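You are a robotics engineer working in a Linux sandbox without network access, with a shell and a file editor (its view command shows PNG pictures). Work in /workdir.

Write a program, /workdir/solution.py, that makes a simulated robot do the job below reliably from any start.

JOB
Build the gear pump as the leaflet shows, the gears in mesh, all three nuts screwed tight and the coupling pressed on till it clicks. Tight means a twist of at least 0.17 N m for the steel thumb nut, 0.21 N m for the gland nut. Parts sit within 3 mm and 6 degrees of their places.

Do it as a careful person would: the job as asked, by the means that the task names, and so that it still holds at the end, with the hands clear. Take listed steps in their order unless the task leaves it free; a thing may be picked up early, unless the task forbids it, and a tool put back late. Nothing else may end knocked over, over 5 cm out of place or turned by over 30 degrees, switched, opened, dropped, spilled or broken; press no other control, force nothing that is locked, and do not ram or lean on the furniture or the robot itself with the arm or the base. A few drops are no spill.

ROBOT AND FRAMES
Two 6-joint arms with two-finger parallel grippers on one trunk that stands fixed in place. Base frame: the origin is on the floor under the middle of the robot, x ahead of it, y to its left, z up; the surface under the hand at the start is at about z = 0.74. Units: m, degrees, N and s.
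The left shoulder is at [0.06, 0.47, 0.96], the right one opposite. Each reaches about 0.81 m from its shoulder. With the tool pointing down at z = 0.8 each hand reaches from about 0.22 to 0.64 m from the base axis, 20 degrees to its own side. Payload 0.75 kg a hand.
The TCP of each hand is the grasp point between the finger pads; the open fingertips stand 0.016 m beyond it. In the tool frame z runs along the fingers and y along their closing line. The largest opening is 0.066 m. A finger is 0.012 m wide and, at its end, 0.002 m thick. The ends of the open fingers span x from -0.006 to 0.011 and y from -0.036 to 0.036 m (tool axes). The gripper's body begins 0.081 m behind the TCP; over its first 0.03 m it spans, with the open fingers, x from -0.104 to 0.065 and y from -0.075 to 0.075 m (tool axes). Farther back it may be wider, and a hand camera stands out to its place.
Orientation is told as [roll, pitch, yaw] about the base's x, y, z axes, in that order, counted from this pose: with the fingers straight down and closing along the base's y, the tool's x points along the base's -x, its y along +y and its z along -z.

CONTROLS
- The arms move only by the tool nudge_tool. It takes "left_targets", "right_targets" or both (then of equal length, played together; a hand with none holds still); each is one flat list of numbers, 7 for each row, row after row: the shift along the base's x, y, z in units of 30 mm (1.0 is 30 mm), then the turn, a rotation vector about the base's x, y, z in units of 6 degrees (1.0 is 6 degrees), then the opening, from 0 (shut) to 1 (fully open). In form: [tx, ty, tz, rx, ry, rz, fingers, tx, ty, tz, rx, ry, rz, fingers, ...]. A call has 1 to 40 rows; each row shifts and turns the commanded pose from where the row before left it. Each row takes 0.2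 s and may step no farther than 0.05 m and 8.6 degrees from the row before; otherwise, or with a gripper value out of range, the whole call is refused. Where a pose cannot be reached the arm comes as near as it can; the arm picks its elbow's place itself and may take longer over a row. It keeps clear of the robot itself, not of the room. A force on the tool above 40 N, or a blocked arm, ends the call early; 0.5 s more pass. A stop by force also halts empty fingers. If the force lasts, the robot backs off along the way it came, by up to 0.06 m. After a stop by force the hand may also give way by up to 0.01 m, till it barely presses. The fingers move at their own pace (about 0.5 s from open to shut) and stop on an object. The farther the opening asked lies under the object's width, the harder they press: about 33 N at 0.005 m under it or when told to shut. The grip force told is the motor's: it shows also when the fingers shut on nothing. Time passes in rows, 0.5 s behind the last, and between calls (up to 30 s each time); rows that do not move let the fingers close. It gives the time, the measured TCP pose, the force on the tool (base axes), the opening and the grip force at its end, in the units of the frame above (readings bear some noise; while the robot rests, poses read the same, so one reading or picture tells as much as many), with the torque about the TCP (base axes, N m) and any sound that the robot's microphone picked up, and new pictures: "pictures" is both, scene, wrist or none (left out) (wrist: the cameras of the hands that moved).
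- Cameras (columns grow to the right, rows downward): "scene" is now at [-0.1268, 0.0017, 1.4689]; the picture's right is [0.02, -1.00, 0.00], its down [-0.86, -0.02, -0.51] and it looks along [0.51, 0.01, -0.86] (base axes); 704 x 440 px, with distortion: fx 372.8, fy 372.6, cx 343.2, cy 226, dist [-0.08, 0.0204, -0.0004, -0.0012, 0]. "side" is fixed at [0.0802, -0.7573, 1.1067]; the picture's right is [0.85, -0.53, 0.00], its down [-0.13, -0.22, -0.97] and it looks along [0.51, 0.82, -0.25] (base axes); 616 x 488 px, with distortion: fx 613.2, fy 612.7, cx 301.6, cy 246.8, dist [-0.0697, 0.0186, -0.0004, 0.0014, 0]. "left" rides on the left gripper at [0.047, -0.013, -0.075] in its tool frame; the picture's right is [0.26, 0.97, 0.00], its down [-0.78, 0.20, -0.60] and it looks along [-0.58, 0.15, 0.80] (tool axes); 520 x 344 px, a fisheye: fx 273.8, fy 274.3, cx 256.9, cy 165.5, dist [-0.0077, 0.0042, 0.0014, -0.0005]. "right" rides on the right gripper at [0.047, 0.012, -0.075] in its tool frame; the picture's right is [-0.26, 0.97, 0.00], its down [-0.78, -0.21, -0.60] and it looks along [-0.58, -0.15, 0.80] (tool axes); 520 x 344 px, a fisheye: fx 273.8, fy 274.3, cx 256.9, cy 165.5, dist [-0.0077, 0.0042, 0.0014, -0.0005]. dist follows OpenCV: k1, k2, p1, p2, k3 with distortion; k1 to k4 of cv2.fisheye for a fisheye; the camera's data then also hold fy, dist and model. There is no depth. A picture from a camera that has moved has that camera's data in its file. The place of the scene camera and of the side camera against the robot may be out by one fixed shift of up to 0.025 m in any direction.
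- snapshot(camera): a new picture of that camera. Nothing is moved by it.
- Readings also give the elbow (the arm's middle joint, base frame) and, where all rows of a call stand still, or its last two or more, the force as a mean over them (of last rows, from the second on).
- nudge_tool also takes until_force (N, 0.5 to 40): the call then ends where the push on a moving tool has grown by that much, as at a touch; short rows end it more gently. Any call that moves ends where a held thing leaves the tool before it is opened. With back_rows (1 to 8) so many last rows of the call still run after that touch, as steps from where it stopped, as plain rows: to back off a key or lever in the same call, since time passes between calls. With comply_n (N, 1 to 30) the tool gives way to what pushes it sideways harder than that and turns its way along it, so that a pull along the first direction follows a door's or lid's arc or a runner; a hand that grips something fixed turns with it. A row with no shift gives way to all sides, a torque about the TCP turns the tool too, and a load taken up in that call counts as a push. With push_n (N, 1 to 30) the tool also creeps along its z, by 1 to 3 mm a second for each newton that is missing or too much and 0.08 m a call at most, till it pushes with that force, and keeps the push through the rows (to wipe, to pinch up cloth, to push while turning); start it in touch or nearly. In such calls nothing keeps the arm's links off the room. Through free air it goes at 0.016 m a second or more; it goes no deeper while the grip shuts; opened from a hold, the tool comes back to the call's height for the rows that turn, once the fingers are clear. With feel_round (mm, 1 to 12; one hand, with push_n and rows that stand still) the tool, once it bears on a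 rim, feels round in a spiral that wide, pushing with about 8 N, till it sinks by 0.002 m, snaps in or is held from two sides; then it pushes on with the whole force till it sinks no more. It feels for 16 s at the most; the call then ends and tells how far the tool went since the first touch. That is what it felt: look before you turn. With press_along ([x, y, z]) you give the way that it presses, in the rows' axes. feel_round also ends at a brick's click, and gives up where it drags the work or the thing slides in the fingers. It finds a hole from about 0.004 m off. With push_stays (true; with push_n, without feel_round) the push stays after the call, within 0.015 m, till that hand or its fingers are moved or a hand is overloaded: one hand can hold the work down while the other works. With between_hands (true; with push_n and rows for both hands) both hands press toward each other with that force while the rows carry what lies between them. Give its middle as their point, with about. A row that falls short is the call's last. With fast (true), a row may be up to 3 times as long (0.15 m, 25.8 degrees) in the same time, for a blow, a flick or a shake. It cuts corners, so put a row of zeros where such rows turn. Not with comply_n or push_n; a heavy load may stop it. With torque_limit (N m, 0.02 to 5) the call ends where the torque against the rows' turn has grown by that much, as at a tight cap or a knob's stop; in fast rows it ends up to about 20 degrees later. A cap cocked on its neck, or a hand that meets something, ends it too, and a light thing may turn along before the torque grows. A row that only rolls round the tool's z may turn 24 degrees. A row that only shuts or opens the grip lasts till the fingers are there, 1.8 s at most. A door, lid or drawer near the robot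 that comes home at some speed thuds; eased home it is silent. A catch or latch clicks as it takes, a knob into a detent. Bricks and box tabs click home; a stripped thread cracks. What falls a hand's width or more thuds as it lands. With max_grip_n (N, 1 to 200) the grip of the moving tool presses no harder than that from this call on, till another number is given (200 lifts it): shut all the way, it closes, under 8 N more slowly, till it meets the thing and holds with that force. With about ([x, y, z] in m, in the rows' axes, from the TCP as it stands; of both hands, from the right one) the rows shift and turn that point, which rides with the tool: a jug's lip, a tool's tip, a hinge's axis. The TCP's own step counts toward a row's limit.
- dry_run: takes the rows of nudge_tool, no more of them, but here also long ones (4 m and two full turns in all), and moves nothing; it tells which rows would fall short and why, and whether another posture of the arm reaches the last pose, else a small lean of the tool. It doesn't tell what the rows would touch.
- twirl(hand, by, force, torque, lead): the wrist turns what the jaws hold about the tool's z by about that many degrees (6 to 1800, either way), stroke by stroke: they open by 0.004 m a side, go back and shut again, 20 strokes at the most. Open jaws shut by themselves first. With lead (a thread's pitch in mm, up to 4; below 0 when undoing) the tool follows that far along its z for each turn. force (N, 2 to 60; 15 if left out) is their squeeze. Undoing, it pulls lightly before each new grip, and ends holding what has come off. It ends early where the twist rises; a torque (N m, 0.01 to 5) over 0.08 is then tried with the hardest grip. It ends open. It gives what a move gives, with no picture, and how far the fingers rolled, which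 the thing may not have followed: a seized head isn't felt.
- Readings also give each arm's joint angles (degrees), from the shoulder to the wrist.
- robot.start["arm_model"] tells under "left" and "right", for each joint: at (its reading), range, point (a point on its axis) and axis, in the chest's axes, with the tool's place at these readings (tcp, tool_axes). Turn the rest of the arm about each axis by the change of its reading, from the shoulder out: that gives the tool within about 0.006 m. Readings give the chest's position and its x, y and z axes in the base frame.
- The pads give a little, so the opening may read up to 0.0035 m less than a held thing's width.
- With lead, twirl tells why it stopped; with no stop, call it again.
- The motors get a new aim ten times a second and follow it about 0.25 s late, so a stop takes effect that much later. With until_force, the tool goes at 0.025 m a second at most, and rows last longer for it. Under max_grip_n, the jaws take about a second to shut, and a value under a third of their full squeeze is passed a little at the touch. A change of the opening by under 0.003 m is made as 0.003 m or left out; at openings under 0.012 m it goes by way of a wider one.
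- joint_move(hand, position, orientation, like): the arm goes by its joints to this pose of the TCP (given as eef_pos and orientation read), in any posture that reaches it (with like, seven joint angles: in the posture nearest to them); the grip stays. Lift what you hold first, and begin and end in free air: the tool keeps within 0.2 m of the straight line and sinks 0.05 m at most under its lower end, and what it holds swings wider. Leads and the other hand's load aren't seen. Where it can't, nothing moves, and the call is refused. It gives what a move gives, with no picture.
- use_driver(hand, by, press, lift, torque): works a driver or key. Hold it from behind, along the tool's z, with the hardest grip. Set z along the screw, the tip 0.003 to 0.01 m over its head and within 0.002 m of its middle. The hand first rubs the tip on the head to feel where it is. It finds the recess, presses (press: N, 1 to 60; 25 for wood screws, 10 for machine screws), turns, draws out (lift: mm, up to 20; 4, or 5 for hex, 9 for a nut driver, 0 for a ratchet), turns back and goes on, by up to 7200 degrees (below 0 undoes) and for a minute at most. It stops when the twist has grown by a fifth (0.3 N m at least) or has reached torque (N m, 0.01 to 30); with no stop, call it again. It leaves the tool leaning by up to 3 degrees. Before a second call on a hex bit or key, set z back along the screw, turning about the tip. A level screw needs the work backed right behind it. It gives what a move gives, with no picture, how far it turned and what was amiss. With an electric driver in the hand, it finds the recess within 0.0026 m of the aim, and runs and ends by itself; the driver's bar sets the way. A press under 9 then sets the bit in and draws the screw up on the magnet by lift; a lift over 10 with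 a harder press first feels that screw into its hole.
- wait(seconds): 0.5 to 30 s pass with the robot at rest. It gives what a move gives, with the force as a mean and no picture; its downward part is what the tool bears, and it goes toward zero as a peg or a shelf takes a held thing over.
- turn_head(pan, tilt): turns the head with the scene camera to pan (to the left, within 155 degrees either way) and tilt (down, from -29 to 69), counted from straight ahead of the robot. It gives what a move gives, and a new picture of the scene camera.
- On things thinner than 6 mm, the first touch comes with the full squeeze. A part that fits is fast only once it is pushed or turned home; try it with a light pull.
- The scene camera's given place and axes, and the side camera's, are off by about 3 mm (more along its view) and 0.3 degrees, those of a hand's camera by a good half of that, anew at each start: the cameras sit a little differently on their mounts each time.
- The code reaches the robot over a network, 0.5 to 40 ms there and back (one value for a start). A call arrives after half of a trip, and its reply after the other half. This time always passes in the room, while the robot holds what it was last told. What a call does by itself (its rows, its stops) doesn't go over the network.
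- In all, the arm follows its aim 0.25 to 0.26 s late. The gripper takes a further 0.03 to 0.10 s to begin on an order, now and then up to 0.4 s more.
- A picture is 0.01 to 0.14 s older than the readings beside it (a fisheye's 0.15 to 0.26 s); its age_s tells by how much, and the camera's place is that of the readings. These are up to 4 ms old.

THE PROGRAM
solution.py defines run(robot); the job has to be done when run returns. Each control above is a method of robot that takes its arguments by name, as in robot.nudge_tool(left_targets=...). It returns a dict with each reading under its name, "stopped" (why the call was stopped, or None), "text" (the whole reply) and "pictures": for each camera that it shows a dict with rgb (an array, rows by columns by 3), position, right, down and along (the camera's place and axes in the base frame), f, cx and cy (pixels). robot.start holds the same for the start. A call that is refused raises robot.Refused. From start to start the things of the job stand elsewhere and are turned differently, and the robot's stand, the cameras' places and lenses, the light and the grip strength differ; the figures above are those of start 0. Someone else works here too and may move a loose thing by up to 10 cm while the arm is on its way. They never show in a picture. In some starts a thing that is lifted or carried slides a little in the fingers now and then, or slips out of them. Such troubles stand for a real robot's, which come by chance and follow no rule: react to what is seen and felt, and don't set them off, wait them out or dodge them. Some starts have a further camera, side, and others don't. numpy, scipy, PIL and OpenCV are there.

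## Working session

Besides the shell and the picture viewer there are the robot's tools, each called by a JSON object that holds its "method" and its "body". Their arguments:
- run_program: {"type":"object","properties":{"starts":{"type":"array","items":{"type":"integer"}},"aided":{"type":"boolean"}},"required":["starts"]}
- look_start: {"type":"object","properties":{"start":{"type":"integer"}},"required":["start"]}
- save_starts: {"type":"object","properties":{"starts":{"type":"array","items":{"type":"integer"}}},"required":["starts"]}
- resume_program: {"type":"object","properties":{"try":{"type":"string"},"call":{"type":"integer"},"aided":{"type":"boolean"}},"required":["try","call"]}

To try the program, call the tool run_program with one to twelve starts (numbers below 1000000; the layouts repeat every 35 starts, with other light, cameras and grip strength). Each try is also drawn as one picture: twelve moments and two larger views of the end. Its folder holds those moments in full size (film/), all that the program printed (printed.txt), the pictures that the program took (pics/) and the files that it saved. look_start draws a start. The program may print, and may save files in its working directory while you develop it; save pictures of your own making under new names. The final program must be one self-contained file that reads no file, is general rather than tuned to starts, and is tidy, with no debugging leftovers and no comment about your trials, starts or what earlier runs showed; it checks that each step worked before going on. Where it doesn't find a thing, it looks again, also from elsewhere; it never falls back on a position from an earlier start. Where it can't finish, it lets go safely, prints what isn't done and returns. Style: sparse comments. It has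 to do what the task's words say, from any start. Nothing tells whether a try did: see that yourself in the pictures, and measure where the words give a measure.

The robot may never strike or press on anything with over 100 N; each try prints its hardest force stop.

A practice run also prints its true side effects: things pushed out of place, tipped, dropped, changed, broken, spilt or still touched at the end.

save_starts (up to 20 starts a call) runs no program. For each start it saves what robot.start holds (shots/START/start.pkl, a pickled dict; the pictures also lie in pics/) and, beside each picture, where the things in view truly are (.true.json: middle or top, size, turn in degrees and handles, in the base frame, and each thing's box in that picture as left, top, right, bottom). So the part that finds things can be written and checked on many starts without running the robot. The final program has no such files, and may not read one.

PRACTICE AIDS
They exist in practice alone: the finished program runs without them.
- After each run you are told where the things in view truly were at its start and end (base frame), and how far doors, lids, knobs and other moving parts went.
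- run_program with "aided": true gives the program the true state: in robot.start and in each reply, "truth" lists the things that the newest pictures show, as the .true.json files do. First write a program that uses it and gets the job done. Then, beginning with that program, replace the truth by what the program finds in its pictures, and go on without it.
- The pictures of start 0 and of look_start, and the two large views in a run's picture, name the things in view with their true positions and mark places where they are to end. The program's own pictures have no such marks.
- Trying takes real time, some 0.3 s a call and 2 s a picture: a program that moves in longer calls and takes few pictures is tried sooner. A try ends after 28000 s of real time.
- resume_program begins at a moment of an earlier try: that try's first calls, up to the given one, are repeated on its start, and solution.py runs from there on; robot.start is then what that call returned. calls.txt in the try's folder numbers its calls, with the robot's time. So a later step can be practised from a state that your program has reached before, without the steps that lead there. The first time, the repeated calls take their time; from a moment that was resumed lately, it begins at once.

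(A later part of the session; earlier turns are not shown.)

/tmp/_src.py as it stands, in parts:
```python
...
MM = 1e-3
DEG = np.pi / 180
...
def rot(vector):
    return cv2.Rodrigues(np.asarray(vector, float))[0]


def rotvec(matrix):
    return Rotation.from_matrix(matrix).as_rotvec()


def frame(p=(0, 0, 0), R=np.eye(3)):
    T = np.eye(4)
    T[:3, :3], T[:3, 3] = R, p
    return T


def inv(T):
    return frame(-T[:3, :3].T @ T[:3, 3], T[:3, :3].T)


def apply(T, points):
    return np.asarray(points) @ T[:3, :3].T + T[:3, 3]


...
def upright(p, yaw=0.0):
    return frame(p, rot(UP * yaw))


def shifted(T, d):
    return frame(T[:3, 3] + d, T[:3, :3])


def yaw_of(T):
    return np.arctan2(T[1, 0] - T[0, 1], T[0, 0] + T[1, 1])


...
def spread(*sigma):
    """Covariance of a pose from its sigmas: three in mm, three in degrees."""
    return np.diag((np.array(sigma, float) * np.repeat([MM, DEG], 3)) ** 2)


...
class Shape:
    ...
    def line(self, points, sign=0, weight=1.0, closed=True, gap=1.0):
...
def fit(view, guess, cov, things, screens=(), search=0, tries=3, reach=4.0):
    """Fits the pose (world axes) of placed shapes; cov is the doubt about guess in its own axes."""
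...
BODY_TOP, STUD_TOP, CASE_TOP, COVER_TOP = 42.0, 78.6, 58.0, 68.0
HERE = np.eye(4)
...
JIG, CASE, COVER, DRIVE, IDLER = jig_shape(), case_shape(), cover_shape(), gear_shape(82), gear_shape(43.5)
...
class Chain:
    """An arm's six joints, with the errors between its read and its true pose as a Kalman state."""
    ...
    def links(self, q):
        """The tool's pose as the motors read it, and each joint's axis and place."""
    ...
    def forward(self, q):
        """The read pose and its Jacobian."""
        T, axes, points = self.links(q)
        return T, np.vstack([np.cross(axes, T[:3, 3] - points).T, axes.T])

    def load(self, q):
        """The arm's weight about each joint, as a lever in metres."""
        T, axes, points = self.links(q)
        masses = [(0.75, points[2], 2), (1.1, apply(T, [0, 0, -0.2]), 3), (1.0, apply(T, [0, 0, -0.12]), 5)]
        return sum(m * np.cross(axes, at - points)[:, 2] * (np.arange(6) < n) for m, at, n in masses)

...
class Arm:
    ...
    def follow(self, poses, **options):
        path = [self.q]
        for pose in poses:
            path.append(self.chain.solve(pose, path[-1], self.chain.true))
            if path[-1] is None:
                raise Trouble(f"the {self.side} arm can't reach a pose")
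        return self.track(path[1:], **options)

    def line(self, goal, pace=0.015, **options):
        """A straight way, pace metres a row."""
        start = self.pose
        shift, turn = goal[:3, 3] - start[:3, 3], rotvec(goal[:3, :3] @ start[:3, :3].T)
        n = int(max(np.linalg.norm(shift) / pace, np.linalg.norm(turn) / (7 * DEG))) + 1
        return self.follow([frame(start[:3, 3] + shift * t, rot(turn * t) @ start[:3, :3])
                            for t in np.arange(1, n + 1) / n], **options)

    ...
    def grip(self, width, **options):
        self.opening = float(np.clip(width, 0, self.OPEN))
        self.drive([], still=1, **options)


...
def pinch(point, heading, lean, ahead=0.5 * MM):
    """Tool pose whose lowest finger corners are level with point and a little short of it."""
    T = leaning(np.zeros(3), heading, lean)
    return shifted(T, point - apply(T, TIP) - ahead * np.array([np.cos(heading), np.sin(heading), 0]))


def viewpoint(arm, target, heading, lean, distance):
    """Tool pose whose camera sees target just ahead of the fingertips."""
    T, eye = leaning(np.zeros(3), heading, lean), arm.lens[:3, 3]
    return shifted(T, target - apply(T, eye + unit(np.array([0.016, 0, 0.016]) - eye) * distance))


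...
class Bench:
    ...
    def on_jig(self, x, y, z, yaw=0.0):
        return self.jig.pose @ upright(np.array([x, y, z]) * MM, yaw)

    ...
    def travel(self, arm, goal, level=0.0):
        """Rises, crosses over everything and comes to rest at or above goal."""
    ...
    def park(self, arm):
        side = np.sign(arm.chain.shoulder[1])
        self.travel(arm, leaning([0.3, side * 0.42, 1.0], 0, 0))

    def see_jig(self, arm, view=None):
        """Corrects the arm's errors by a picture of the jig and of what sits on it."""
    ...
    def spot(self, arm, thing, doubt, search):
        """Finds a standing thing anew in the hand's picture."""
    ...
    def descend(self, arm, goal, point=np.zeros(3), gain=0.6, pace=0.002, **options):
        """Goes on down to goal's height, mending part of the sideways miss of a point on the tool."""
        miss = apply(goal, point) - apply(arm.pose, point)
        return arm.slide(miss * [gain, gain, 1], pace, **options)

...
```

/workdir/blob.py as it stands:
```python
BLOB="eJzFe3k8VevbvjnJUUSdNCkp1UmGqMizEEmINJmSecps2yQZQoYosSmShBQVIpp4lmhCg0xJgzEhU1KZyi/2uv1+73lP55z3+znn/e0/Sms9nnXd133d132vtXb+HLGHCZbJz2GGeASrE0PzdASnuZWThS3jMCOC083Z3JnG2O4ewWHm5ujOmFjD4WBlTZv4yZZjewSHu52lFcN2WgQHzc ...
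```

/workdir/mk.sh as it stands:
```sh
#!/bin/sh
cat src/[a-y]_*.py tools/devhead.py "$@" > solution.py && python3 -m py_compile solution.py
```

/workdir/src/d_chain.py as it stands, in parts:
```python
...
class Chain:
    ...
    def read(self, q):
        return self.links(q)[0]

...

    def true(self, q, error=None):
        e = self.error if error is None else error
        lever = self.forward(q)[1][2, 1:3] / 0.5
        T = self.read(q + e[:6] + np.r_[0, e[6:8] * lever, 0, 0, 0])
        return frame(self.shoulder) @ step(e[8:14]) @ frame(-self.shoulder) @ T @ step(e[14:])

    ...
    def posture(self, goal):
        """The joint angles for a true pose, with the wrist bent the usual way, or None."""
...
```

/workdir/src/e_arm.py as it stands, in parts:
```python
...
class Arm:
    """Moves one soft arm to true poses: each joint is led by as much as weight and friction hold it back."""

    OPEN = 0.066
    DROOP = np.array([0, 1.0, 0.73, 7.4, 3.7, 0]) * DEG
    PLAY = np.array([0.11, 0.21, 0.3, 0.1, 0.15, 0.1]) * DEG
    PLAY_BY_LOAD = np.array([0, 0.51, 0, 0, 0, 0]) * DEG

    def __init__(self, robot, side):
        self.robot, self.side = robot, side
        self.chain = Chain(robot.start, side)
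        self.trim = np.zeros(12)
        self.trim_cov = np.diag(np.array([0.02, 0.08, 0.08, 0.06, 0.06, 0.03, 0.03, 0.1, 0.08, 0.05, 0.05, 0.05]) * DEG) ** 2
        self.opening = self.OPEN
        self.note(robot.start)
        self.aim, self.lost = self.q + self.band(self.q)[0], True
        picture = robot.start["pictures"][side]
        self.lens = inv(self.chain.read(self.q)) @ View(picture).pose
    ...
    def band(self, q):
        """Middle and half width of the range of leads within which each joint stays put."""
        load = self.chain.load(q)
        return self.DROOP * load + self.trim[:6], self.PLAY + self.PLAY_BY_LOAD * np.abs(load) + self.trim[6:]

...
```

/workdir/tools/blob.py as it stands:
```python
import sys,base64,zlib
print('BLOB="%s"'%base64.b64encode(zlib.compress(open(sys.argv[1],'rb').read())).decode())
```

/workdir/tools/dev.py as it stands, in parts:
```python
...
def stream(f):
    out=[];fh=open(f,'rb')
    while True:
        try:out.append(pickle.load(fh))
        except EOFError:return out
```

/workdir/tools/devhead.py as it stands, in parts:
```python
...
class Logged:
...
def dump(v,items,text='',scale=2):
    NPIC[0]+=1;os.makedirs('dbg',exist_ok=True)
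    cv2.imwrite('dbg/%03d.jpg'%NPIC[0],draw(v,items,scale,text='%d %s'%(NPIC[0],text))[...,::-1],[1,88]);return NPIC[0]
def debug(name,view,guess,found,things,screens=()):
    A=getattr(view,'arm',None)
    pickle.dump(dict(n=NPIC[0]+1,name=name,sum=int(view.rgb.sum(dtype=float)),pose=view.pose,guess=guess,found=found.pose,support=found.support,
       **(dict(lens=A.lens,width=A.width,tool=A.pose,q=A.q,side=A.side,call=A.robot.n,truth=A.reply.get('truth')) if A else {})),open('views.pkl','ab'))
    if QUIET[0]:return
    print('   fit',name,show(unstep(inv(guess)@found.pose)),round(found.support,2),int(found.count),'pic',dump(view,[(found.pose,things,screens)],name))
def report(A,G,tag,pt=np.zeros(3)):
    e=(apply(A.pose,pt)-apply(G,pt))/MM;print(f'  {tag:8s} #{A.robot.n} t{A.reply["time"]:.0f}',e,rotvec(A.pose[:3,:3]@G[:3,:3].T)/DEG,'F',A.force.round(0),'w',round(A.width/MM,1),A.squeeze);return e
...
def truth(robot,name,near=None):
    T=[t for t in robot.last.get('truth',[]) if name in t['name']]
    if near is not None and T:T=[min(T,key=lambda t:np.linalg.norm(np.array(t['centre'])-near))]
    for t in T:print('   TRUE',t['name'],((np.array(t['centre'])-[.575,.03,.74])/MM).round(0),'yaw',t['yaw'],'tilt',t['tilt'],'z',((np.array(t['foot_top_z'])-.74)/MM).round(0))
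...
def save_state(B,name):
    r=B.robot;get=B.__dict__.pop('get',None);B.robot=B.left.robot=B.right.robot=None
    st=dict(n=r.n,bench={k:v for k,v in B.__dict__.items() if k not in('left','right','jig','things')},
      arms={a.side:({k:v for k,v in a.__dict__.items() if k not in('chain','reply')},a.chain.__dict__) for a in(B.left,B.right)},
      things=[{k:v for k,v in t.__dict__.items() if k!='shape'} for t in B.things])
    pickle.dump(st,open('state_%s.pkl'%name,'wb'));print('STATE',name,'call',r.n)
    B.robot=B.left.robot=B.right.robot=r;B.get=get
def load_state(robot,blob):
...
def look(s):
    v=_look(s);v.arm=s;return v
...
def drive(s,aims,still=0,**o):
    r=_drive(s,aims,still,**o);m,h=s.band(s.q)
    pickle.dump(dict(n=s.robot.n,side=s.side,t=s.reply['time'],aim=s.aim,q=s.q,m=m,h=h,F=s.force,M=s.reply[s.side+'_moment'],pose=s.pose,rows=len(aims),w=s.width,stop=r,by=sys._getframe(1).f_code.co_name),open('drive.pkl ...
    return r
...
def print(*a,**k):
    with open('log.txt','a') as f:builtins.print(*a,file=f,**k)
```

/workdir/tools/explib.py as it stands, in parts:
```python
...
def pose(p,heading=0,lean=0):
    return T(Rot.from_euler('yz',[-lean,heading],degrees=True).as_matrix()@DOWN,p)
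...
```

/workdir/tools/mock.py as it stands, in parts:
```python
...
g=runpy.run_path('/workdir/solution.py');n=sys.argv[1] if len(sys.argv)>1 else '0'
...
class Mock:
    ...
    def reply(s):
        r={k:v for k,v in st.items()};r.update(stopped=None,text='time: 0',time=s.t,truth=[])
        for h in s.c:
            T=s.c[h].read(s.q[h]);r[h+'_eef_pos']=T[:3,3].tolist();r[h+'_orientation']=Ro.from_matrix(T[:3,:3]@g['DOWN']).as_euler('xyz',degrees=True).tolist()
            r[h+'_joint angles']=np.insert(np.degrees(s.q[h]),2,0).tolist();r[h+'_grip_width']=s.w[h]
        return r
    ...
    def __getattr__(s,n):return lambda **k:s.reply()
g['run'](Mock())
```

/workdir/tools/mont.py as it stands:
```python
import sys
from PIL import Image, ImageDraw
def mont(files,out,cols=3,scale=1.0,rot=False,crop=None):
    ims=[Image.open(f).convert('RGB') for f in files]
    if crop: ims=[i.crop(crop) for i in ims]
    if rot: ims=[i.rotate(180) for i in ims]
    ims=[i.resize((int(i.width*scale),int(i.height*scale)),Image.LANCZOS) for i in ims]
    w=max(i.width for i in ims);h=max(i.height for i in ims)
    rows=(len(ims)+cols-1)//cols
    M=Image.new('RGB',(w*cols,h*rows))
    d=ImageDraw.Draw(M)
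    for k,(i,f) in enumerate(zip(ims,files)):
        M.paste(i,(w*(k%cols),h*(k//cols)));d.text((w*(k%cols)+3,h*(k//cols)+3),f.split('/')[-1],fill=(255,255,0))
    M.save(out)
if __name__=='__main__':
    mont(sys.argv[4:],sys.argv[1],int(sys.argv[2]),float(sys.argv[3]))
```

```bash
cd /workdir && cat > tools/stiff.py <<'E'
from dev import *
st=pickle.load(open('shots/0/start.pkl','rb'))
for run,shot in(('023_start0',0),('023_start2',2),('023_start3',3),('024_start0',0)):
  st=pickle.load(open(f'shots/{shot}/start.pkl','rb'))
  D=stream(f'runs/{run}/drive.pkl')
  for side in('left','right'):
    c=Chain(st,side);X=[];Y=[];Lo=[]
    for d in D:
        if d['side']!=side or d['stop']:continue
        T,J=c.forward(d['q']);Y.append(J.T@np.r_[d['F'],d['M']]);X.append(d['aim']-d['q']);Lo.append(c.load(d['q']))
    if len(X)<10:continue
    X,Y,Lo=map(np.array,(X,Y,Lo));out=[]
    for j in range(6):
        A=np.c_[X[:,j],Lo[:,j],np.ones(len(X))] if 0<j<5 else np.c_[X[:,j],np.ones(len(X))];p=np.linalg.lstsq(A,Y[:,j],rcond=None)[0];out.append((p.round(2),np.std(A@p-Y[:,j]).round(2),np.std(Y[:,j]).round(2)))
    print(run,side,len(X));[print('   ',o) for o in out]
E
python3 tools/stiff.py | head -44
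python3 - <<'E'
import sys;sys.path.insert(0,'tools')
from dev import *
for d in stream('runs/024_start0/drive.pkl'):
    if d['side']=='right':print(d['n'],d['by'],d['rows'],((d['aim']-d['q']-d['m'])/DEG).round(2),(d['h']/DEG).round(2)[:3],d['F'].round(0),np.round(d['M'],2),(d['pose'][:3,3]/MM).round(1))
E
```

```text
023_start0 left 138
    (array([-7.17,  0.01]), np.float64(0.71), np.float64(0.71))
    (array([-101.68,    1.36,   -0.09]), np.float64(1.31), np.float64(2.12))
    (array([-78.02,  -1.17,  -1.03]), np.float64(1.78), np.float64(1.95))
    (array([ 1.85, -1.57,  0.01]), np.float64(0.22), np.float64(0.22))
    (array([-63.64,  10.36,  -0.14]), np.float64(1.48), np.float64(1.54))
    (array([ 2.98, -0.  ]), np.float64(0.04), np.float64(0.05))
023_start0 right 12
    (array([-14.22,  -0.16]), np.float64(0.27), np.float64(0.28))
    (array([-61.36,   0.07,  -1.11]), np.float64(1.51), np.float64(1.66))
    (array([ 79.48, -39.18, -25.07]), np.float64(2.39), np.float64(2.57))
    (array([-10.37,   5.31,  -0.04]), np.float64(0.08), np.float64(0.09))
    (array([-167.09,    1.02,   -0.71]), np.float64(1.88), np.float64(2.35))
    (array([-1.39, -0.02]), np.float64(0.03), np.float64(0.03))
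023_start2 left 127
    (array([-76.28,   0.13]), np.float64(0.85), np.float64(0.86))
    (array([-98.29,   1.29,   0.02]), np.float64(1.37), np.float64(2.07))
    (array([-170.2 ,    3.96,    1.03]), np.float64(1.64), np.float64(2.16))
    (array([ 4.12, -3.36, -0.02]), np.float64(0.23), np.float64(0.24))
    (array([-105.24,   17.5 ,    0.13]), np.float64(1.63), np.float64(1.71))
    (array([4.32, 0.  ]), np.float64(0.04), np.float64(0.05))
023_start2 right 11
    (array([-58.58,  -0.05]), np.float64(0.21), np.float64(0.25))
    (array([38.67, -0.1 ,  0.48]), np.float64(0.95), np.float64(1.09))
    (array([-140.42,  -66.94,  -44.54]), np.float64(2.76), np.float64(2.97))
    (array([-26.68,  10.41,   0.09]), np.float64(0.04), np.float64(0.07))
    (array([-317.06,  110.1 ,    0.22]), np.float64(2.44), np.float64(2.94))
    (array([1.24, 0.01]), np.float64(0.03), np.float64(0.03))
023_start3 left 135
    (array([92.48,  0.02]), np.float64(0.78), np.float64(0.81))
    (array([-89.74,  -0.01,  -1.31]), np.float64(1.26), np.float64(1.92))
    (array([-178.98,    7.09,    2.15]), np.float64(1.45), np.float64(2.17))
    (array([ 0.49, -3.33, -0.01]), np.float64(0.28), np.float64(0.3))
    (array([-59.13,  -3.82,   0.4 ]), np.float64(1.68), np.float64(1.71))
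    (array([0.39, 0.  ]), np.float64(0.06), np.float64(0.06))
023_start3 right 11
    (array([-29.33,   0.05]), np.float64(0.28), np.float64(0.31))
    (array([19.97, -1.62, -0.44]), np.float64(0.59), np.float64(0.81))
    (array([-205.35,   38.32,   24.2 ]), np.float64(1.57), np.float64(2.83))
    (array([ 2.93, -6.78,  0.  ]), np.float64(0.08), np.float64(0.09))
    (array([107.63,  68.64,   2.4 ]), np.float64(2.16), np.float64(2.67))
    (array([ 0.11, -0.  ]), np.float64(0.02), np.float64(0.02))
024_start0 right 20
    (array([-40.67,  -0.02]), np.float64(0.79), np.float64(0.81))
153 track 10 [-0.31 -1.12  0.61  0.21  0.13 -0.15] [0.09 0.7  0.3 ] [ 9.  8. -2.] [-0.04  0.18 -0.01] [ 455.8 -184.5  888.4]
154 look 0 [-0.28 -1.05  0.44  0.25  0.15 -0.16] [0.1  0.75 0.33] [10.  7. -2.] [-0.07  0.2   0.01] [ 455.4 -184.9  888. ]
155 track 9 [ 0.34 -0.88  0.46 -0.28 -0.12  0.25] [0.1  0.69 0.33] [ 7.  7. -4.] [-0.16  0.02 -0.18] [ 484.  -224.4  889. ]
156 track 7 [ 0.27  0.83 -0.   -0.15 -0.02  0.23] [0.11 0.72 0.34] [1. 2. 3.] [-0.11 -0.05 -0.17] [ 481.9 -225.2  805.4]
157 look 0 [ 0.24  0.67  0.   -0.01 -0.04  0.15] [0.12 0.69 0.31] [0. 0. 3.] [-0.09 -0.03 -0.18] [ 481.5 -225.5  804. ]
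158 track 5 [ 0.14  0.93 -0.55  0.08  0.01  0.17] [0.12 0.7  0.31] [-4. -3.  4.] [-0.1  -0.07 -0.2 ] [ 483.9 -224.4  782.6]
159 look 0 [ 0.14  0.9  -0.51  0.17  0.04  0.16] [0.12 0.72 0.33] [-5. -3.  4.] [-0.11 -0.06 -0.16] [ 484.  -224.2  782.6]
160 slide 6 [ 0.18  1.02 -0.33 -0.02 -0.04 -0.17] [0.12 0.72 0.33] [-5. -4.  6.] [ 0.11  0.16 -0.01] [ 485.4 -223.   764.1]
161 look 0 [ 0.18  0.97 -0.28  0.02 -0.05 -0.23] [0.12 0.72 0.33] [-5. -5.  7.] [ 0.14  0.08 -0.03] [ 485.6 -222.9  763.9]
162 grip 0 [ 0.43  0.91  0.05 -0.07 -0.18 -0.52] [0.12 0.72 0.33] [-2. -3.  6.] [ 0.   -0.24 -0.05] [ 488.3 -223.9  764.9]
163 look 0 [ 0.44  0.92  0.05 -0.11 -0.15 -0.45] [0.12 0.72 0.33] [-2. -3.  6.] [ 0.05 -0.22 -0.04] [ 488.3 -223.9  764.9]
164 track 6 [ 0.   -1.38 -0.09 -0.14  0.38  0.91] [0.12 0.72 0.33] [  8.   6. -14.] [-0.1   0.09  0.19] [ 484.1 -226.6  776.9]
165 track 6 [-0.   -1.6  -0.01  0.4   0.42  0.38] [0.12 0.71 0.33] [  8.   5. -14.] [-0.1   0.06  0.15] [ 480.9 -228.4  808. ]
166 look 0 [ 0.07 -1.52 -0.04  0.13  0.35  0.6 ] [0.12 0.71 0.33] [  7.   5. -13.] [-0.12  0.03  0.14] [ 480.9 -229.3  808.3]
167 track 5 [-0.01 -1.05 -1.14 -0.42  0.35  1.22] [0.12 0.69 0.33] [  1.   1. -13.] [-0.09 -0.03  0.17] [ 476.3 -231.8  881.9]
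168 track 11 [ 0.07  0.02 -0.28 -0.39 -0.12  1.09] [0.12 0.96 0.33] [ -9. -12.  -5.] [-0.21 -0.1   0.11] [562.7 -20.6 878.2]
169 track 2 [-0.2   0.77 -1.53 -0.49  0.04  1.07] [0.12 0.97 0.33] [-13. -15.  -3.] [-0.3   0.24 -0.1 ] [565.8 -17.5 858.1]
170 track 2 [-0.17  1.08 -1.54 -0.27  0.56  0.58] [0.12 0.97 0.33] [ 3.  4. -2.] [-0.29  0.24 -0.13] [566.6 -17.1 847.5]
171 look 0 [-0.18  1.09 -1.69 -0.04  0.76  0.02] [0.12 0.96 0.32] [ 4.  5. -1.] [-0.11  0.24 -0.08] [567. -17. 847.]
172 look 0 [-0.18  1.09 -1.74 -0.06  0.83 -0.08] [0.12 0.96 0.32] [ 3.  4. -1.] [-0.06  0.22 -0.04] [566.4 -16.7 846.7]
```

```bash
cd /workdir && python3 - <<'E'
import sys;sys.path.insert(0,'tools')
from dev import *
st=pickle.load(open('shots/0/start.pkl','rb'));c=Chain(st,'right')
S=pickle.load(open('runs/024_start0/state_case.pkl','rb'));held=S['bench']['held'];print(held.round(3))
for d in stream('runs/024_start0/drive.pkl'):
    if d['side']=='right' and d['n']>=164:
        T,ax,pt=c.links(d['q']);lev=np.cross(ax,apply(T@held,[0,0,.008])-pt)[:,2]
        print(d['n'],(d['q']/DEG).round(0),lev.round(3)*100,((d['aim']-d['q']-d['m'])/DEG).round(2), (d['m']/DEG).round(2))
E
python3 tools/mont.py pics/m.png 2 0.75 runs/024_start0/dbg/005.jpg runs/024_start0/dbg/007.jpg
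```

```text
[[-0.75  0.05 -0.66  0.01]
 [ 0.05  1.    0.01  0.05]
 [ 0.66 -0.02 -0.75  0.02]
 [ 0.    0.    0.    1.  ]]
164 [ 40.  34. 112. -84.  27. 124.] [  0.  -51.4 -29.8  -3.5   3.8   3. ] [ 0.   -1.38 -0.09 -0.14  0.38  0.91] [-0.04 -0.95 -0.3  -0.22  0.05  0.03]
165 [ 40.  29. 112. -74.  28. 111.] [  0.  -51.  -31.4  -3.8   1.    3. ] [-0.   -1.6  -0.01  0.4   0.42  0.38] [-0.04 -0.93 -0.33 -0.23  0.01  0.03]
166 [ 40.  29. 112. -73.  28. 111.] [  0.  -51.  -31.4  -3.8   0.9   3. ] [ 0.07 -1.52 -0.04  0.13  0.35  0.6 ] [-0.04 -0.93 -0.33 -0.23  0.01  0.03]
167 [ 40.  18. 111. -53.  34.  86.] [  0.  -50.4 -35.4  -4.5  -4.5   2.9] [-0.01 -1.05 -1.14 -0.42  0.35  1.22] [-0.04 -0.89 -0.4  -0.27 -0.06  0.03]
168 [ 50.  60.  35. -34.  63.  66.] [  0.  -70.4 -41.5  -7.6  -9.2   2.9] [ 0.07  0.02 -0.28 -0.39 -0.12  1.09] [-0.04 -1.42 -0.49 -0.36 -0.14  0.03]
169 [ 50.  63.  33. -35.  62.  67.] [  0.  -70.8 -41.4  -7.5  -9.1   2.9] [-0.2   0.77 -1.53 -0.49  0.04  1.07] [-0.04 -1.43 -0.49 -0.36 -0.13  0.03]
170 [ 50.  63.  35. -35.  60.  68.] [  0.  -71.  -41.5  -7.5  -9.    3. ] [-0.17  1.08 -1.54 -0.27  0.56  0.58] [-0.04 -1.43 -0.49 -0.36 -0.13  0.03]
171 [ 50.  63.  35. -36.  60.  69.] [  0.  -71.  -41.5  -7.6  -9.    3. ] [-0.18  1.09 -1.69 -0.04  0.76  0.02] [-0.04 -1.45 -0.49 -0.35 -0.09  0.05]
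172 [ 50.  63.  35. -36.  60.  69.] [  0.  -71.  -41.5  -7.6  -9.    3. ] [-0.18  1.09 -1.74 -0.06  0.83 -0.08] [-0.04 -1.45 -0.49 -0.35 -0.09  0.05]
```

View /workdir/pics/m.png

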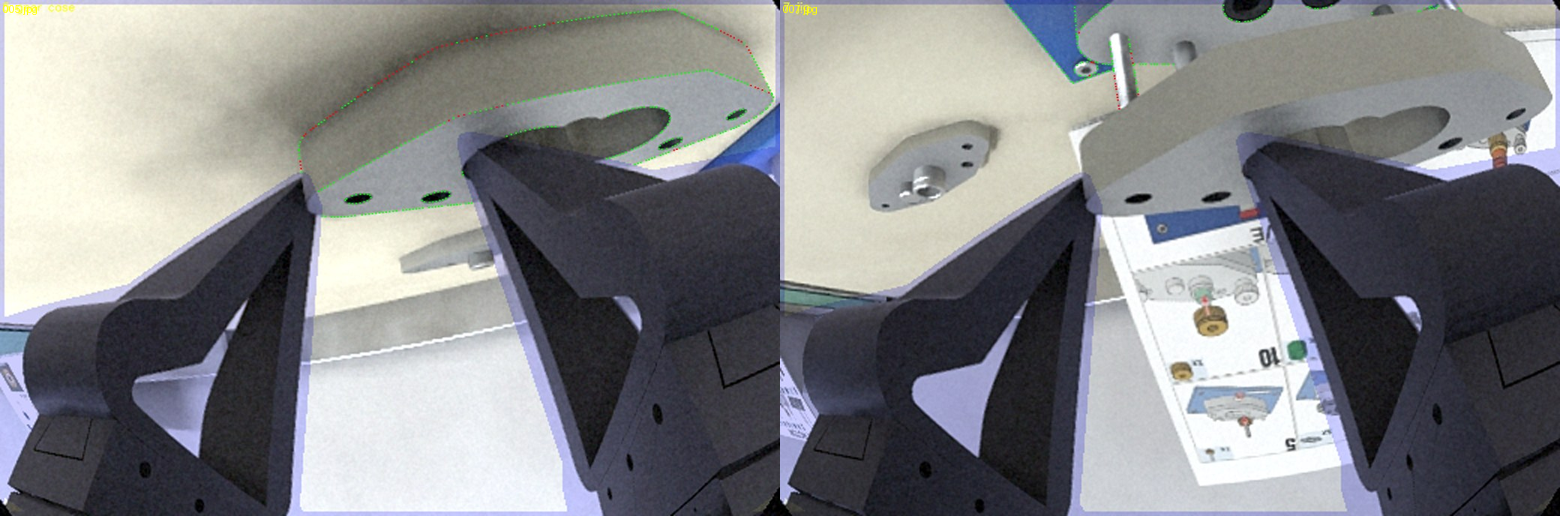

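```bash
cd /workdir && python3 - <<'E'
import re
s=open('src/d_chain.py').read()
s=s.replace('''    def true(self, q, error=None):''','''    def lever(self, q, point):
        T, axes, points = self.links(q)
        return np.cross(axes, apply(T, point) - points)[:, 2]

    def true(self, q, error=None):''')
open('src/d_chain.py','w').write(s)
s=open('src/e_arm.py').read()
s=s.replace('''    PLAY_BY_LOAD = np.array([0, 0.51, 0, 0, 0, 0]) * DEG
''','''    PLAY_BY_LOAD = np.array([0, 0.51, 0, 0, 0, 0]) * DEG
    GIVE = np.array([1.3, 0.22, 0.3, 5.0, 1.5, 5.0]) * DEG
    weight, centre = 0.0, np.zeros(3)
''')
s=s.replace('''        return self.DROOP * load + self.trim[:6], self.PLAY''','''        cargo = self.GIVE * self.weight * self.chain.lever(q, self.centre) if self.weight else 0
        return self.DROOP * load + cargo + self.trim[:6], self.PLAY''')
open('src/e_arm.py','w').write(s)
E
cat > tools/pl1.py <<'E'
from dev import *
class A:pass
def arms(n):
    st=pickle.load(open(f'/workdir/shots/{n}/start.pkl','rb'));o=[]
    for s in('left','right'):a=A();a.chain=Chain(st,s);o.append(a)
    return o
def tr(n,name):return [upright([*t['centre'][:2],t['foot_top_z'][0]],(t['yaw']+90)*DEG) for t in json.load(open(f'/workdir/shots/{n}/pics/000_scene.true.json'))['things'] if name in t['name']]
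J=upright([.575,.03,.74])
if __name__=='__main__':
  L,R=arms(0);P=np.array([0,-45.5,4.5])*MM
  for lean in(42,45,48,51):
    G=lambda T:pinch(apply(T,P),yaw_of(T),lean*DEG,1*MM)
    print(lean,[(R.chain.posture(G(shifted(J,[0,0,z])))/DEG).round(0) for z in(.042,.09)])
    Q=np.array([R.chain.posture(G(tr(n,'case')[0]))/DEG for n in range(35) if tr(n,'case')]);print('  bend',np.sort(Q[:,4])[:6].round(0),'twist',np.sort(np.abs(Q[:,3]))[-6:].round(0),len(Q))
E
python3 tools/pl1.py
```

```text
42 [array([ 50.,  67.,  37., -40.,  54.,  68.]), array([ 50.,  62.,  36., -38.,  58.,  64.])]
  bend [15. 17. 19. 19. 20. 20.] twist [106. 107. 109. 112. 126. 126.] 35
45 [array([ 51.,  65.,  41., -45.,  51.,  73.]), array([ 51.,  61.,  41., -42.,  55.,  69.])]
  bend [19. 21. 22. 22. 22. 23.] twist [114. 117. 117. 119. 135. 137.] 35
48 [array([ 52.,  64.,  45., -50.,  49.,  79.]), array([ 52.,  60.,  45., -47.,  52.,  74.])]
  bend [23. 24. 25. 26. 26. 27.] twist [121. 123. 125. 125. 141. 143.] 35
51 [array([ 52.,  64.,  47., -56.,  48.,  84.]), array([ 52.,  59.,  48., -53.,  50.,  79.])]
  bend [28. 28. 29. 30. 31. 31.] twist [126. 127. 129. 130. 144. 147.] 35
```

```bash
cd /workdir && cat > exp14.py <<'E'
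def run(robot):
    robot=Logged(robot);B=load_state(robot,BLOB);L,R=B.left,B.right;th=B.get('case')[0];QUIET[0]=1
    lean=45*DEG;P=np.array([0,-45.5,4.5])*MM
    def G(pose,z=0):return shifted(pinch(apply(pose,P),yaw_of(pose),lean,1.5*MM),[0,0,z*MM])
    R.opening=.058
    B.travel(R,viewpoint(R,th.pose[:3,3],30*DEG,15*DEG,.19));B.spot(R,th,spread(4,4,.7,.2,.2,3),20)
    B.travel(R,G(th.pose));R.line(G(th.pose,45));B.spot(R,th,spread(1,1,.7,.2,.2,1),6)
    R.line(G(th.pose,20),.005);B.spot(R,th,spread(1,1,.7,.2,.2,1),6)
    B.descend(R,G(th.pose),pace=.004);report(R,G(th.pose),'down');B.spot(R,th,spread(1,1,.7,.2,.2,1),0)
    R.grip(0);report(R,G(th.pose),'shut');B.spot(R,th,spread(2,2,.7,.2,.2,2),8);held=inv(R.pose)@th.pose
    R.weight,R.centre=4.5,apply(held,[0,0,.008])
    R.line(shifted(R.pose,[0,0,.02]),.005);report(R,G(th.pose,20),'up');R.line(shifted(R.pose,[0,0,.04]),.01);report(R,G(th.pose,60),'up')
    th.pose=R.pose@held;B.spot(R,th,spread(1,1,1,2,2,1),8);held=inv(R.pose)@th.pose
    S=B.on_jig(0,0,STUD_TOP);N=np.array([0,-54*MM,0]);F=-N
    def at(z,tilt=0,yaw=0,x=0,y=0):return S@frame(N+np.array([x,y,z])*MM,rot([tilt*DEG,0,yaw*DEG]))@frame(-N)@inv(held)
    def where(tag):
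        T=inv(S)@R.pose@held;n,f=(apply(T,N)-N)/MM,(apply(T,F)-F)/MM
        print(f'  {tag:6s} #{robot.n}',n.round(1),f.round(1),'roll %.1f'%(rotvec(T[:3,:3])[1]/DEG),R.force.round(0));return n,f
    def see():
        nonlocal held
        th.pose=R.pose@held;v=R.look();B.see_jig(R,v);g=R.pose@held;things=[(CASE,HERE)]
        f=fit(v,g,spread(.5,.5,.5,1,1,.5),things,[],4);debug('case',v,g,f,things);held=inv(R.pose)@f.pose
    B.travel(R,at(40,3));R.line(at(25,3));see();where('high')
    for trial in range(4):
        for k in range(8):
            R.line(at(14,3),.005);R.line(at(8,3),.004);see();where('hover')
            B.descend(R,at(2.5,3),apply(held,N));where('near')
            B.descend(R,at(-5,3),apply(held,N));n,f=where('land')
            if n[2]<-2:break
        else:break
        R.follow([at(-5,t) for t in np.linspace(3,-1,6)[1:]],free=False);n,f=where('level')
        for a in(1,-1,2,-2,3,-3):
            if f[2]<-2:break
            y0=-f[0]/108/DEG;R.follow([at(-5,-1,y) for y in np.linspace(y0,a,6)[1:]],free=False);n,f=where('yaw%d'%a)
        see();where('seen')
    if f[2]<-2:
        for z in(-10,-16,-22,-30,-38):R.line(at(z),.002,free=False);where('z%d'%z)
        see();where('seen');truth(robot,'case');truth(robot,'pin');dump(R.look(),[])
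        R.weight=0;R.grip(.052);R.line(shifted(R.pose,[0,0,.02]),.005);R.line(shifted(R.pose,[0,0,.03]),.015);dump(R.look(),[]);truth(robot,'case')
        th.pose=B.on_jig(0,0,42);B.park(R);save_state(B,'case')
E
python3 tools/blob.py runs/023_start0/state_pins.pkl > blob.py && ./mk.sh blob.py lib1.py exp14.py && python3 tools/mock.py 2>&1 | tail -5; tail -3 /tmp/mock/log.txt
```

```text
    return arm.slide(miss * [gain, gain, 1], pace, **options)
           ~~~~~~~~~^^^^^^^^^^^^^^^^^^^^^^^^^^^^^^^^^^^^^^^^^
  File "/workdir/solution.py", line 684, in slide
    raise Trouble(f"the {self.side} arm can't reach a pose")
<run_path>.Trouble: the right arm can't reach a pose
  up       #166 t41 [-437.99 -111.02  168.02] [ 57.43  87.22 -95.38] F [ 0. -0. -1.] w 7.0 0.1
  high   #170 [-200.9  -75.9   76.4] [-139.9  -97.3   97.7] roll 29.2 [ 0. -0. -1.]
  hover  #175 [-199.6  -76.    59.2] [-139.2  -97.2   81.1] roll 29.1 [ 0. -0. -1.]
```

```bash
cd /workdir && python3 - <<'E'
s=open('tools/mock.py').read()
s=s.replace("g['run'](Mock())","""m=Mock()
if 'BLOB' in g:
    import zlib,base64
    b=pickle.loads(zlib.decompress(base64.b64decode(g['BLOB'])))
    for h,(d,c) in b['arms'].items():m.q[h]=d['q'].copy();m.a[h]=d['aim'].copy();m.c[h].__dict__.update(c)
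    m.start=m.reply()
if os.path.exists('log.txt'):os.remove('log.txt')
g['run'](m)""")
open('tools/mock.py','w').write(s)
E
python3 tools/mock.py 2>&1 | tail -5; tail -12 /tmp/mock/log.txt
```

```text
  seen   #209 [ 7.6  2.6 11.2] [12.8  2.5 10.9] roll -2.5 [ 0. -0. -1.]
  hover  #212 [ 6.3  3.7 23.5] [ 5.4  3.5 30.9] roll -2.1 [ 0. -0. -1.]
  near   #213 [ 3.  -0.3  2.1] [ 2.4 -0.6  9.2] roll -1.9 [ 0. -0. -1.]
  land   #214 [ 1.2 -0.1 -5. ] [ 0.5 -0.4  2.2] roll -1.9 [ 0. -0. -1.]
  level  #215 [ 7.1  3.1 10.7] [ 6.5  3.1 10.3] roll -2.3 [ 0. -0. -1.]
  yaw1   #216 [6.7 3.4 9.5] [4.1 3.4 8.8] roll -2.3 [ 0. -0. -1.]
  yaw-1  #217 [7.  3.1 9.8] [8.2 3.1 9.2] roll -2.4 [ 0. -0. -1.]
  yaw2   #218 [6.5 3.6 9.3] [2.  3.5 8.7] roll -2.2 [ 0. -0. -1.]
  yaw-2  #219 [ 7.5  2.8 11.1] [10.7  2.7 10.7] roll -2.4 [ 0. -0. -1.]
  yaw3   #220 [6.4 3.7 9.2] [0.  3.5 8.5] roll -2.2 [ 0. -0. -1.]
  yaw-3  #221 [ 7.6  2.6 11.2] [12.8  2.5 10.9] roll -2.5 [ 0. -0. -1.]
  seen   #222 [ 7.6  2.6 11.2] [12.8  2.5 10.9] roll -2.5 [ 0. -0. -1.]
```

{"method": "resume_program", "body": {"try": "023_start0", "call": 152, "aided": true}}

```text
start 0: the program crashed; ended at 355 s after 96 calls; force stops 2, the hardest at 40 N; side effects: none; picture: runs/025_start0/film.png
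truly, at the start (base frame, m): dowel pin middle [0.585, 0.25, 0.76], turned -90.0 degrees; dowel pin middle [0.585, 0.202, 0.76], turned -90.0 degrees; carbon bush middle [0.416, 0.087, 0.747], turned -119.0 degrees; carbon bush middle [0.363, 0.126, 0.747], turned -54.0 degrees; gear case middle [0.494, -0.177, 0.748], turned -93.0 degrees; drive gear middle [0.585, 0.364, 0.785], turned -79.0 degrees; idler gear middle [0.585, 0.304, 0.766], turned -79.0 degrees; pump cover middle [0.658, -0.192, 0.752], turned -77.0 degrees; shaft seal middle [0.473, 0.183, 0.747], turned -88.0 degrees; steel thumb nut middle [0.388, -0.088, 0.75], turned -84.0 degrees; steel thumb nut middle [0.313, -0.071, 0.75], turned -68.0 degrees; gland nut middle [0.362, -0.218, 0.75], turned -69.0 degrees; shaft coupling middle [0.389, 0.285, 0.752], turned -64.0 degrees
truly, at the end (base frame, m): dowel pin middle [0.589, -0.006, 0.786], turned -147.0 degrees; dowel pin middle [0.589, 0.066, 0.786], turned -56.0 degrees; carbon bush middle [0.575, 0.017, 0.775], turned -23.0 degrees; carbon bush middle [0.575, 0.043, 0.775], turned 53.0 degrees; gear case middle [0.574, 0.03, 0.79], turned -90.0 degrees; drive gear middle [0.585, 0.364, 0.785], turned -79.0 degrees; idler gear middle [0.585, 0.304, 0.766], turned -79.0 degrees; pump cover middle [0.658, -0.192, 0.752], turned -77.0 degrees; shaft seal middle [0.473, 0.183, 0.747], turned -88.0 degrees; steel thumb nut middle [0.388, -0.088, 0.75], turned -84.0 degrees; steel thumb nut middle [0.313, -0.071, 0.75], turned -68.0 degrees; gland nut middle [0.362, -0.218, 0.75], turned -69.0 degrees; shaft coupling middle [0.389, 0.285, 0.752], turned -64.0 degrees; gear pump leaflet middle [0.759, 0.129, 0.873], turned -86.0 degrees
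Traceback (most recent call last):
  File "solution.py", line 1049, in run
    y0=-f[0]/108/DEG;R.follow([at(-5,-1,y) for y in np.linspace(y0,a,6)[1:]],free=False);n,f=where('yaw%d'%a)
                     ~~~~~~~~^^^^^^^^^^^^^^^^^^^^^^^^^^^^^^^^^^^^^^^^^^^^^^^^^^^^^^^^^^^
  File "solution.py", line 666, in follow
    raise Trouble(f"the {self.side} arm can't reach a pose")
<run_path>.Trouble: the right arm can't reach a pose
```

```bash
cd /workdir && cut -c1-190 runs/025_start0/log.txt
```

```text
  down     #160 t231 [ 0.84 -0.75  1.51] [ 0.16  0.09 -0.11] F [-6. -5.  7.] w 58.0 0.0
  shut     #162 t233 [ 3.14 -0.09  3.04] [ 0.01 -0.43 -0.28] F [-4. -4.  7.] w 40.9 33.2
  up       #164 t236 [ 2.48 -0.64  1.44] [-0.7  -0.62 -1.2 ] F [  6.   6. -14.] w 40.6 32.5
  up       #165 t238 [3.89 0.38 0.23] [-1.25 -0.79 -0.53] F [  8.   7. -14.] w 40.6 32.2
  high   #170 [ 2.9  1.2 30.6] [ 1.8  1.1 35.8] roll -1.4 [ 0.  1. -1.]
  hover  #173 [ 4.4 -0.3 11.5] [ 3.  -0.4 16.8] roll -1.3 [-10. -12.  -3.]
  near   #174 [ 2.7 -0.2  4.9] [ 1.9 -0.3 10.7] roll -1.3 [ 3.  2. -2.]
  land   #175 [3.4 2.5 1.7] [1.2 2.3 7. ] roll -2.3 [8. 9. 6.]
  hover  #178 [ 2.3 -2.4  5.9] [ 1.7 -2.4 10.3] roll -0.7 [ 18.  20. -10.]
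  near   #179 [ 0.2 -0.3  4.7] [-0.5 -0.4  9.3] roll -0.7 [ 7.  9. -8.]
  land   #180 [1.  0.8 2.3] [0.  0.6 7.8] roll -1.2 [14. 14. -7.]
  hover  #183 [3.4 0.1 9.8] [ 2.  -0.  15.1] roll -0.8 [-2. -2. -7.]
  near   #184 [3.3 1.2 9. ] [ 2.3  1.  15. ] roll -1.2 [ 8.  9. -4.]
  land   #185 [2.7 1.6 2. ] [1.5 1.3 8.6] roll -1.6 [ 4.  4. -2.]
  hover  #188 [ 2.1 -2.2  4.9] [ 0.9 -2.3  9.4] roll -0.4 [ 4.  4. -3.]
  near   #189 [ 1.1 -2.2  1.7] [ 0.  -2.3  5.9] roll -0.2 [-11. -14.  -3.]
  land   #190 [-0.6  0.3 -0.7] [-1.6  0.2  3.9] roll -0.6 [ 2.  1. -2.]
  hover  #193 [ 1.7 -1.1  4.6] [ 0.5 -1.2  9.2] roll -0.3 [  5.   6. -12.]
  near   #194 [ 2.5 -0.3  7.2] [ 1.4 -0.5 12.2] roll -0.5 [  6.   8. -10.]
  land   #195 [1.5 1.4 3.2] [0.5 1.2 8.8] roll -1.1 [14. 15. -6.]
  hover  #198 [ 3.7 -1.4  9.3] [ 2.4 -1.5 13.8] roll -0.8 [17. 19. -9.]
  near   #199 [-0.5 -0.7  0.1] [-1.8 -0.8  4.8] roll -0.6 [ 18.  21. -10.]
  land   #200 [0.3 0.5 0.6] [-1.1  0.3  6. ] roll -0.9 [13. 16. -9.]
  hover  #203 [ 4.1  0.9 11.6] [ 3.   0.7 17.8] roll -1.0 [-7. -8. -3.]
  near   #204 [ 2.6 -0.7  1.4] [ 0.7 -0.8  6.4] roll -1.2 [ 9. 12.  1.]
  land   #205 [ 3.2 -0.   1.5] [ 1.4 -0.2  7.1] roll -1.5 [7. 7. 1.]
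  hover  #208 [ 3.3 -1.8  7.5] [ 2.3 -1.9 12.5] roll -0.8 [ 1.  1. -4.]
  near   #209 [1.6 0.3 7.2] [ 1.   0.2 12.8] roll -0.9 [-7. -9. -3.]
  land   #210 [ 0.5  0.3 -2.7] [-0.   0.1  2.8] roll -0.7 [ 2.  1. -2.]
  level  #211 [ 0.9  0.7 -2.3] [ 0.2  0.7 -4.3] roll -1.0 [-16. -18.  -3.]
  seen   #212 [ 0.7  0.5 -2.3] [-0.   0.5 -4.5] roll -1.0 [-16. -18.  -3.]
   # 213 nudge_tool stopped in row 4 (right hand): the force on the tool passed its limit at 40 N (the readings are from after the stop); the commanded pose is now the measured one | stopped
   # 214 nudge_tool stopped in row 8 (right hand): the force on the tool passed its limit at 40 N (the readings are from after the stop); the commanded pose is now the measured one | stopped
  hover  #215 [ -0.9  -0.9 -16.4] [ -0.8  -0.9 -16.4] roll -0.2 [-10. -12.  -4.]
  near   #216 [-0.8 -0.6 -8.3] [-1.7 -0.6 -9.9] roll 0.1 [ -3.  -6. -10.]
  land   #217 [-1.4 -0.7 -6.3] [-2.2 -0.7 -7.9] roll 0.7 [ -5.  -7. -11.]
   # 218 nudge_tool stopped in row 3 (right hand): the held thing left the tool; the commanded pose is now the measured one | stopped in row 3 (right hand): the held thing left the tool; the
  level  #218 [13.1 -1.1 24.3] [14.  -1.2 27. ] roll -2.1 [-13. -15.   0.]
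  yaw1   #219 [ 8.5  5.3 21.9] [ 7.7  5.2 23.9] roll -2.8 [16. 18. -3.]
  yaw-1  #220 [ 8.1  6.4 20.4] [10.6  6.4 22.1] roll -2.6 [16. 20. -3.]
  yaw2   #221 [10.3  5.8 22.4] [ 7.2  5.7 24.7] roll -2.8 [16. 19. -2.]
  yaw-2  #222 [ 9.7  4.2 20.6] [13.6  4.1 22.4] roll -2.8 [11. 14. -3.]
  yaw3   #223 [ 8.4  5.  21.4] [ 3.4  4.8 23.1] roll -2.7 [16. 19. -2.]
  yaw-3  #224 [ 9.7  4.3 20.7] [15.6  4.1 22.8] roll -2.7 [-12. -15.   1.]
  seen   #225 [ 9.7  4.5 19.6] [15.6  4.3 23.8] roll -2.6 [-12. -15.   1.]
  hover  #228 [ 7.5  3.4 28. ] [ 7.6  3.  36.4] roll -1.1 [-13. -14.   0.]
  near   #229 [ 3.5  0.9 -2.8] [3.  0.6 6. ] roll -0.8 [6. 7. 1.]
  land   #230 [  1.6  -1.5 -10. ] [ 1.1 -1.8 -2. ] roll -0.5 [ 9. 11. -2.]
  level  #231 [10.9  3.5 21.4] [11.5  3.5 22.9] roll -3.0 [-13. -16.   1.]
  yaw1   #232 [10.   4.  21.5] [ 8.6  4.  23.5] roll -2.7 [16. 20. -3.]
  yaw-1  #233 [10.2  4.7 24.7] [12.7  4.7 26.6] roll -2.7 [11. 13. -2.]
  yaw2   #234 [ 9.8  5.2 20.6] [ 6.8  5.1 22.2] roll -2.8 [16. 18. -3.]
  yaw-2  #235 [11.3  2.4 21.8] [15.5  2.3 23.6] roll -2.7 [16. 18. -4.]
  yaw3   #236 [ 8.4  4.1 20.3] [ 3.3  4.  22.2] roll -2.5 [14. 16. -4.]
  yaw-3  #237 [ 8.5  5.4 20. ] [13.9  5.2 21.8] roll -3.0 [-11. -14.  -0.]
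  seen   #238 [ 8.4  5.5 19.2] [13.9  5.3 22.5] roll -3.0 [-12. -15.   1.]
  hover  #241 [ 7.4  3.6 22.9] [ 6.9  3.3 30.9] roll -2.2 [8. 9. 0.]
  near   #242 [ 3.1 -1.3 -4.4] [ 2.9 -1.6  3.2] roll -1.8 [12. 13. -2.]
  land   #243 [ 1.3 -0.3 -5.8] [ 0.9 -0.6  1.6] roll -1.7 [ 0.  2. -3.]
  level  #244 [10.3  4.6 20.2] [11.3  4.6 21.6] roll -2.8 [-10. -13.  -0.]
  yaw1   #245 [ 8.3  4.9 20.6] [ 6.8  4.9 22.7] roll -2.8 [15. 19. -4.]
  yaw-1  #246 [10.4  4.7 19.9] [13.3  4.6 22. ] roll -2.8 [13. 16. -4.]
  yaw2   #247 [ 5.6  0.2 -0.1] [ 2.4  0.1 -0.6] roll -1.7 [15. 20. -4.]
  yaw-2  #248 [ 9.8  3.1 17.7] [13.9  3.  19.5] roll -2.8 [-12. -15.   1.]
```

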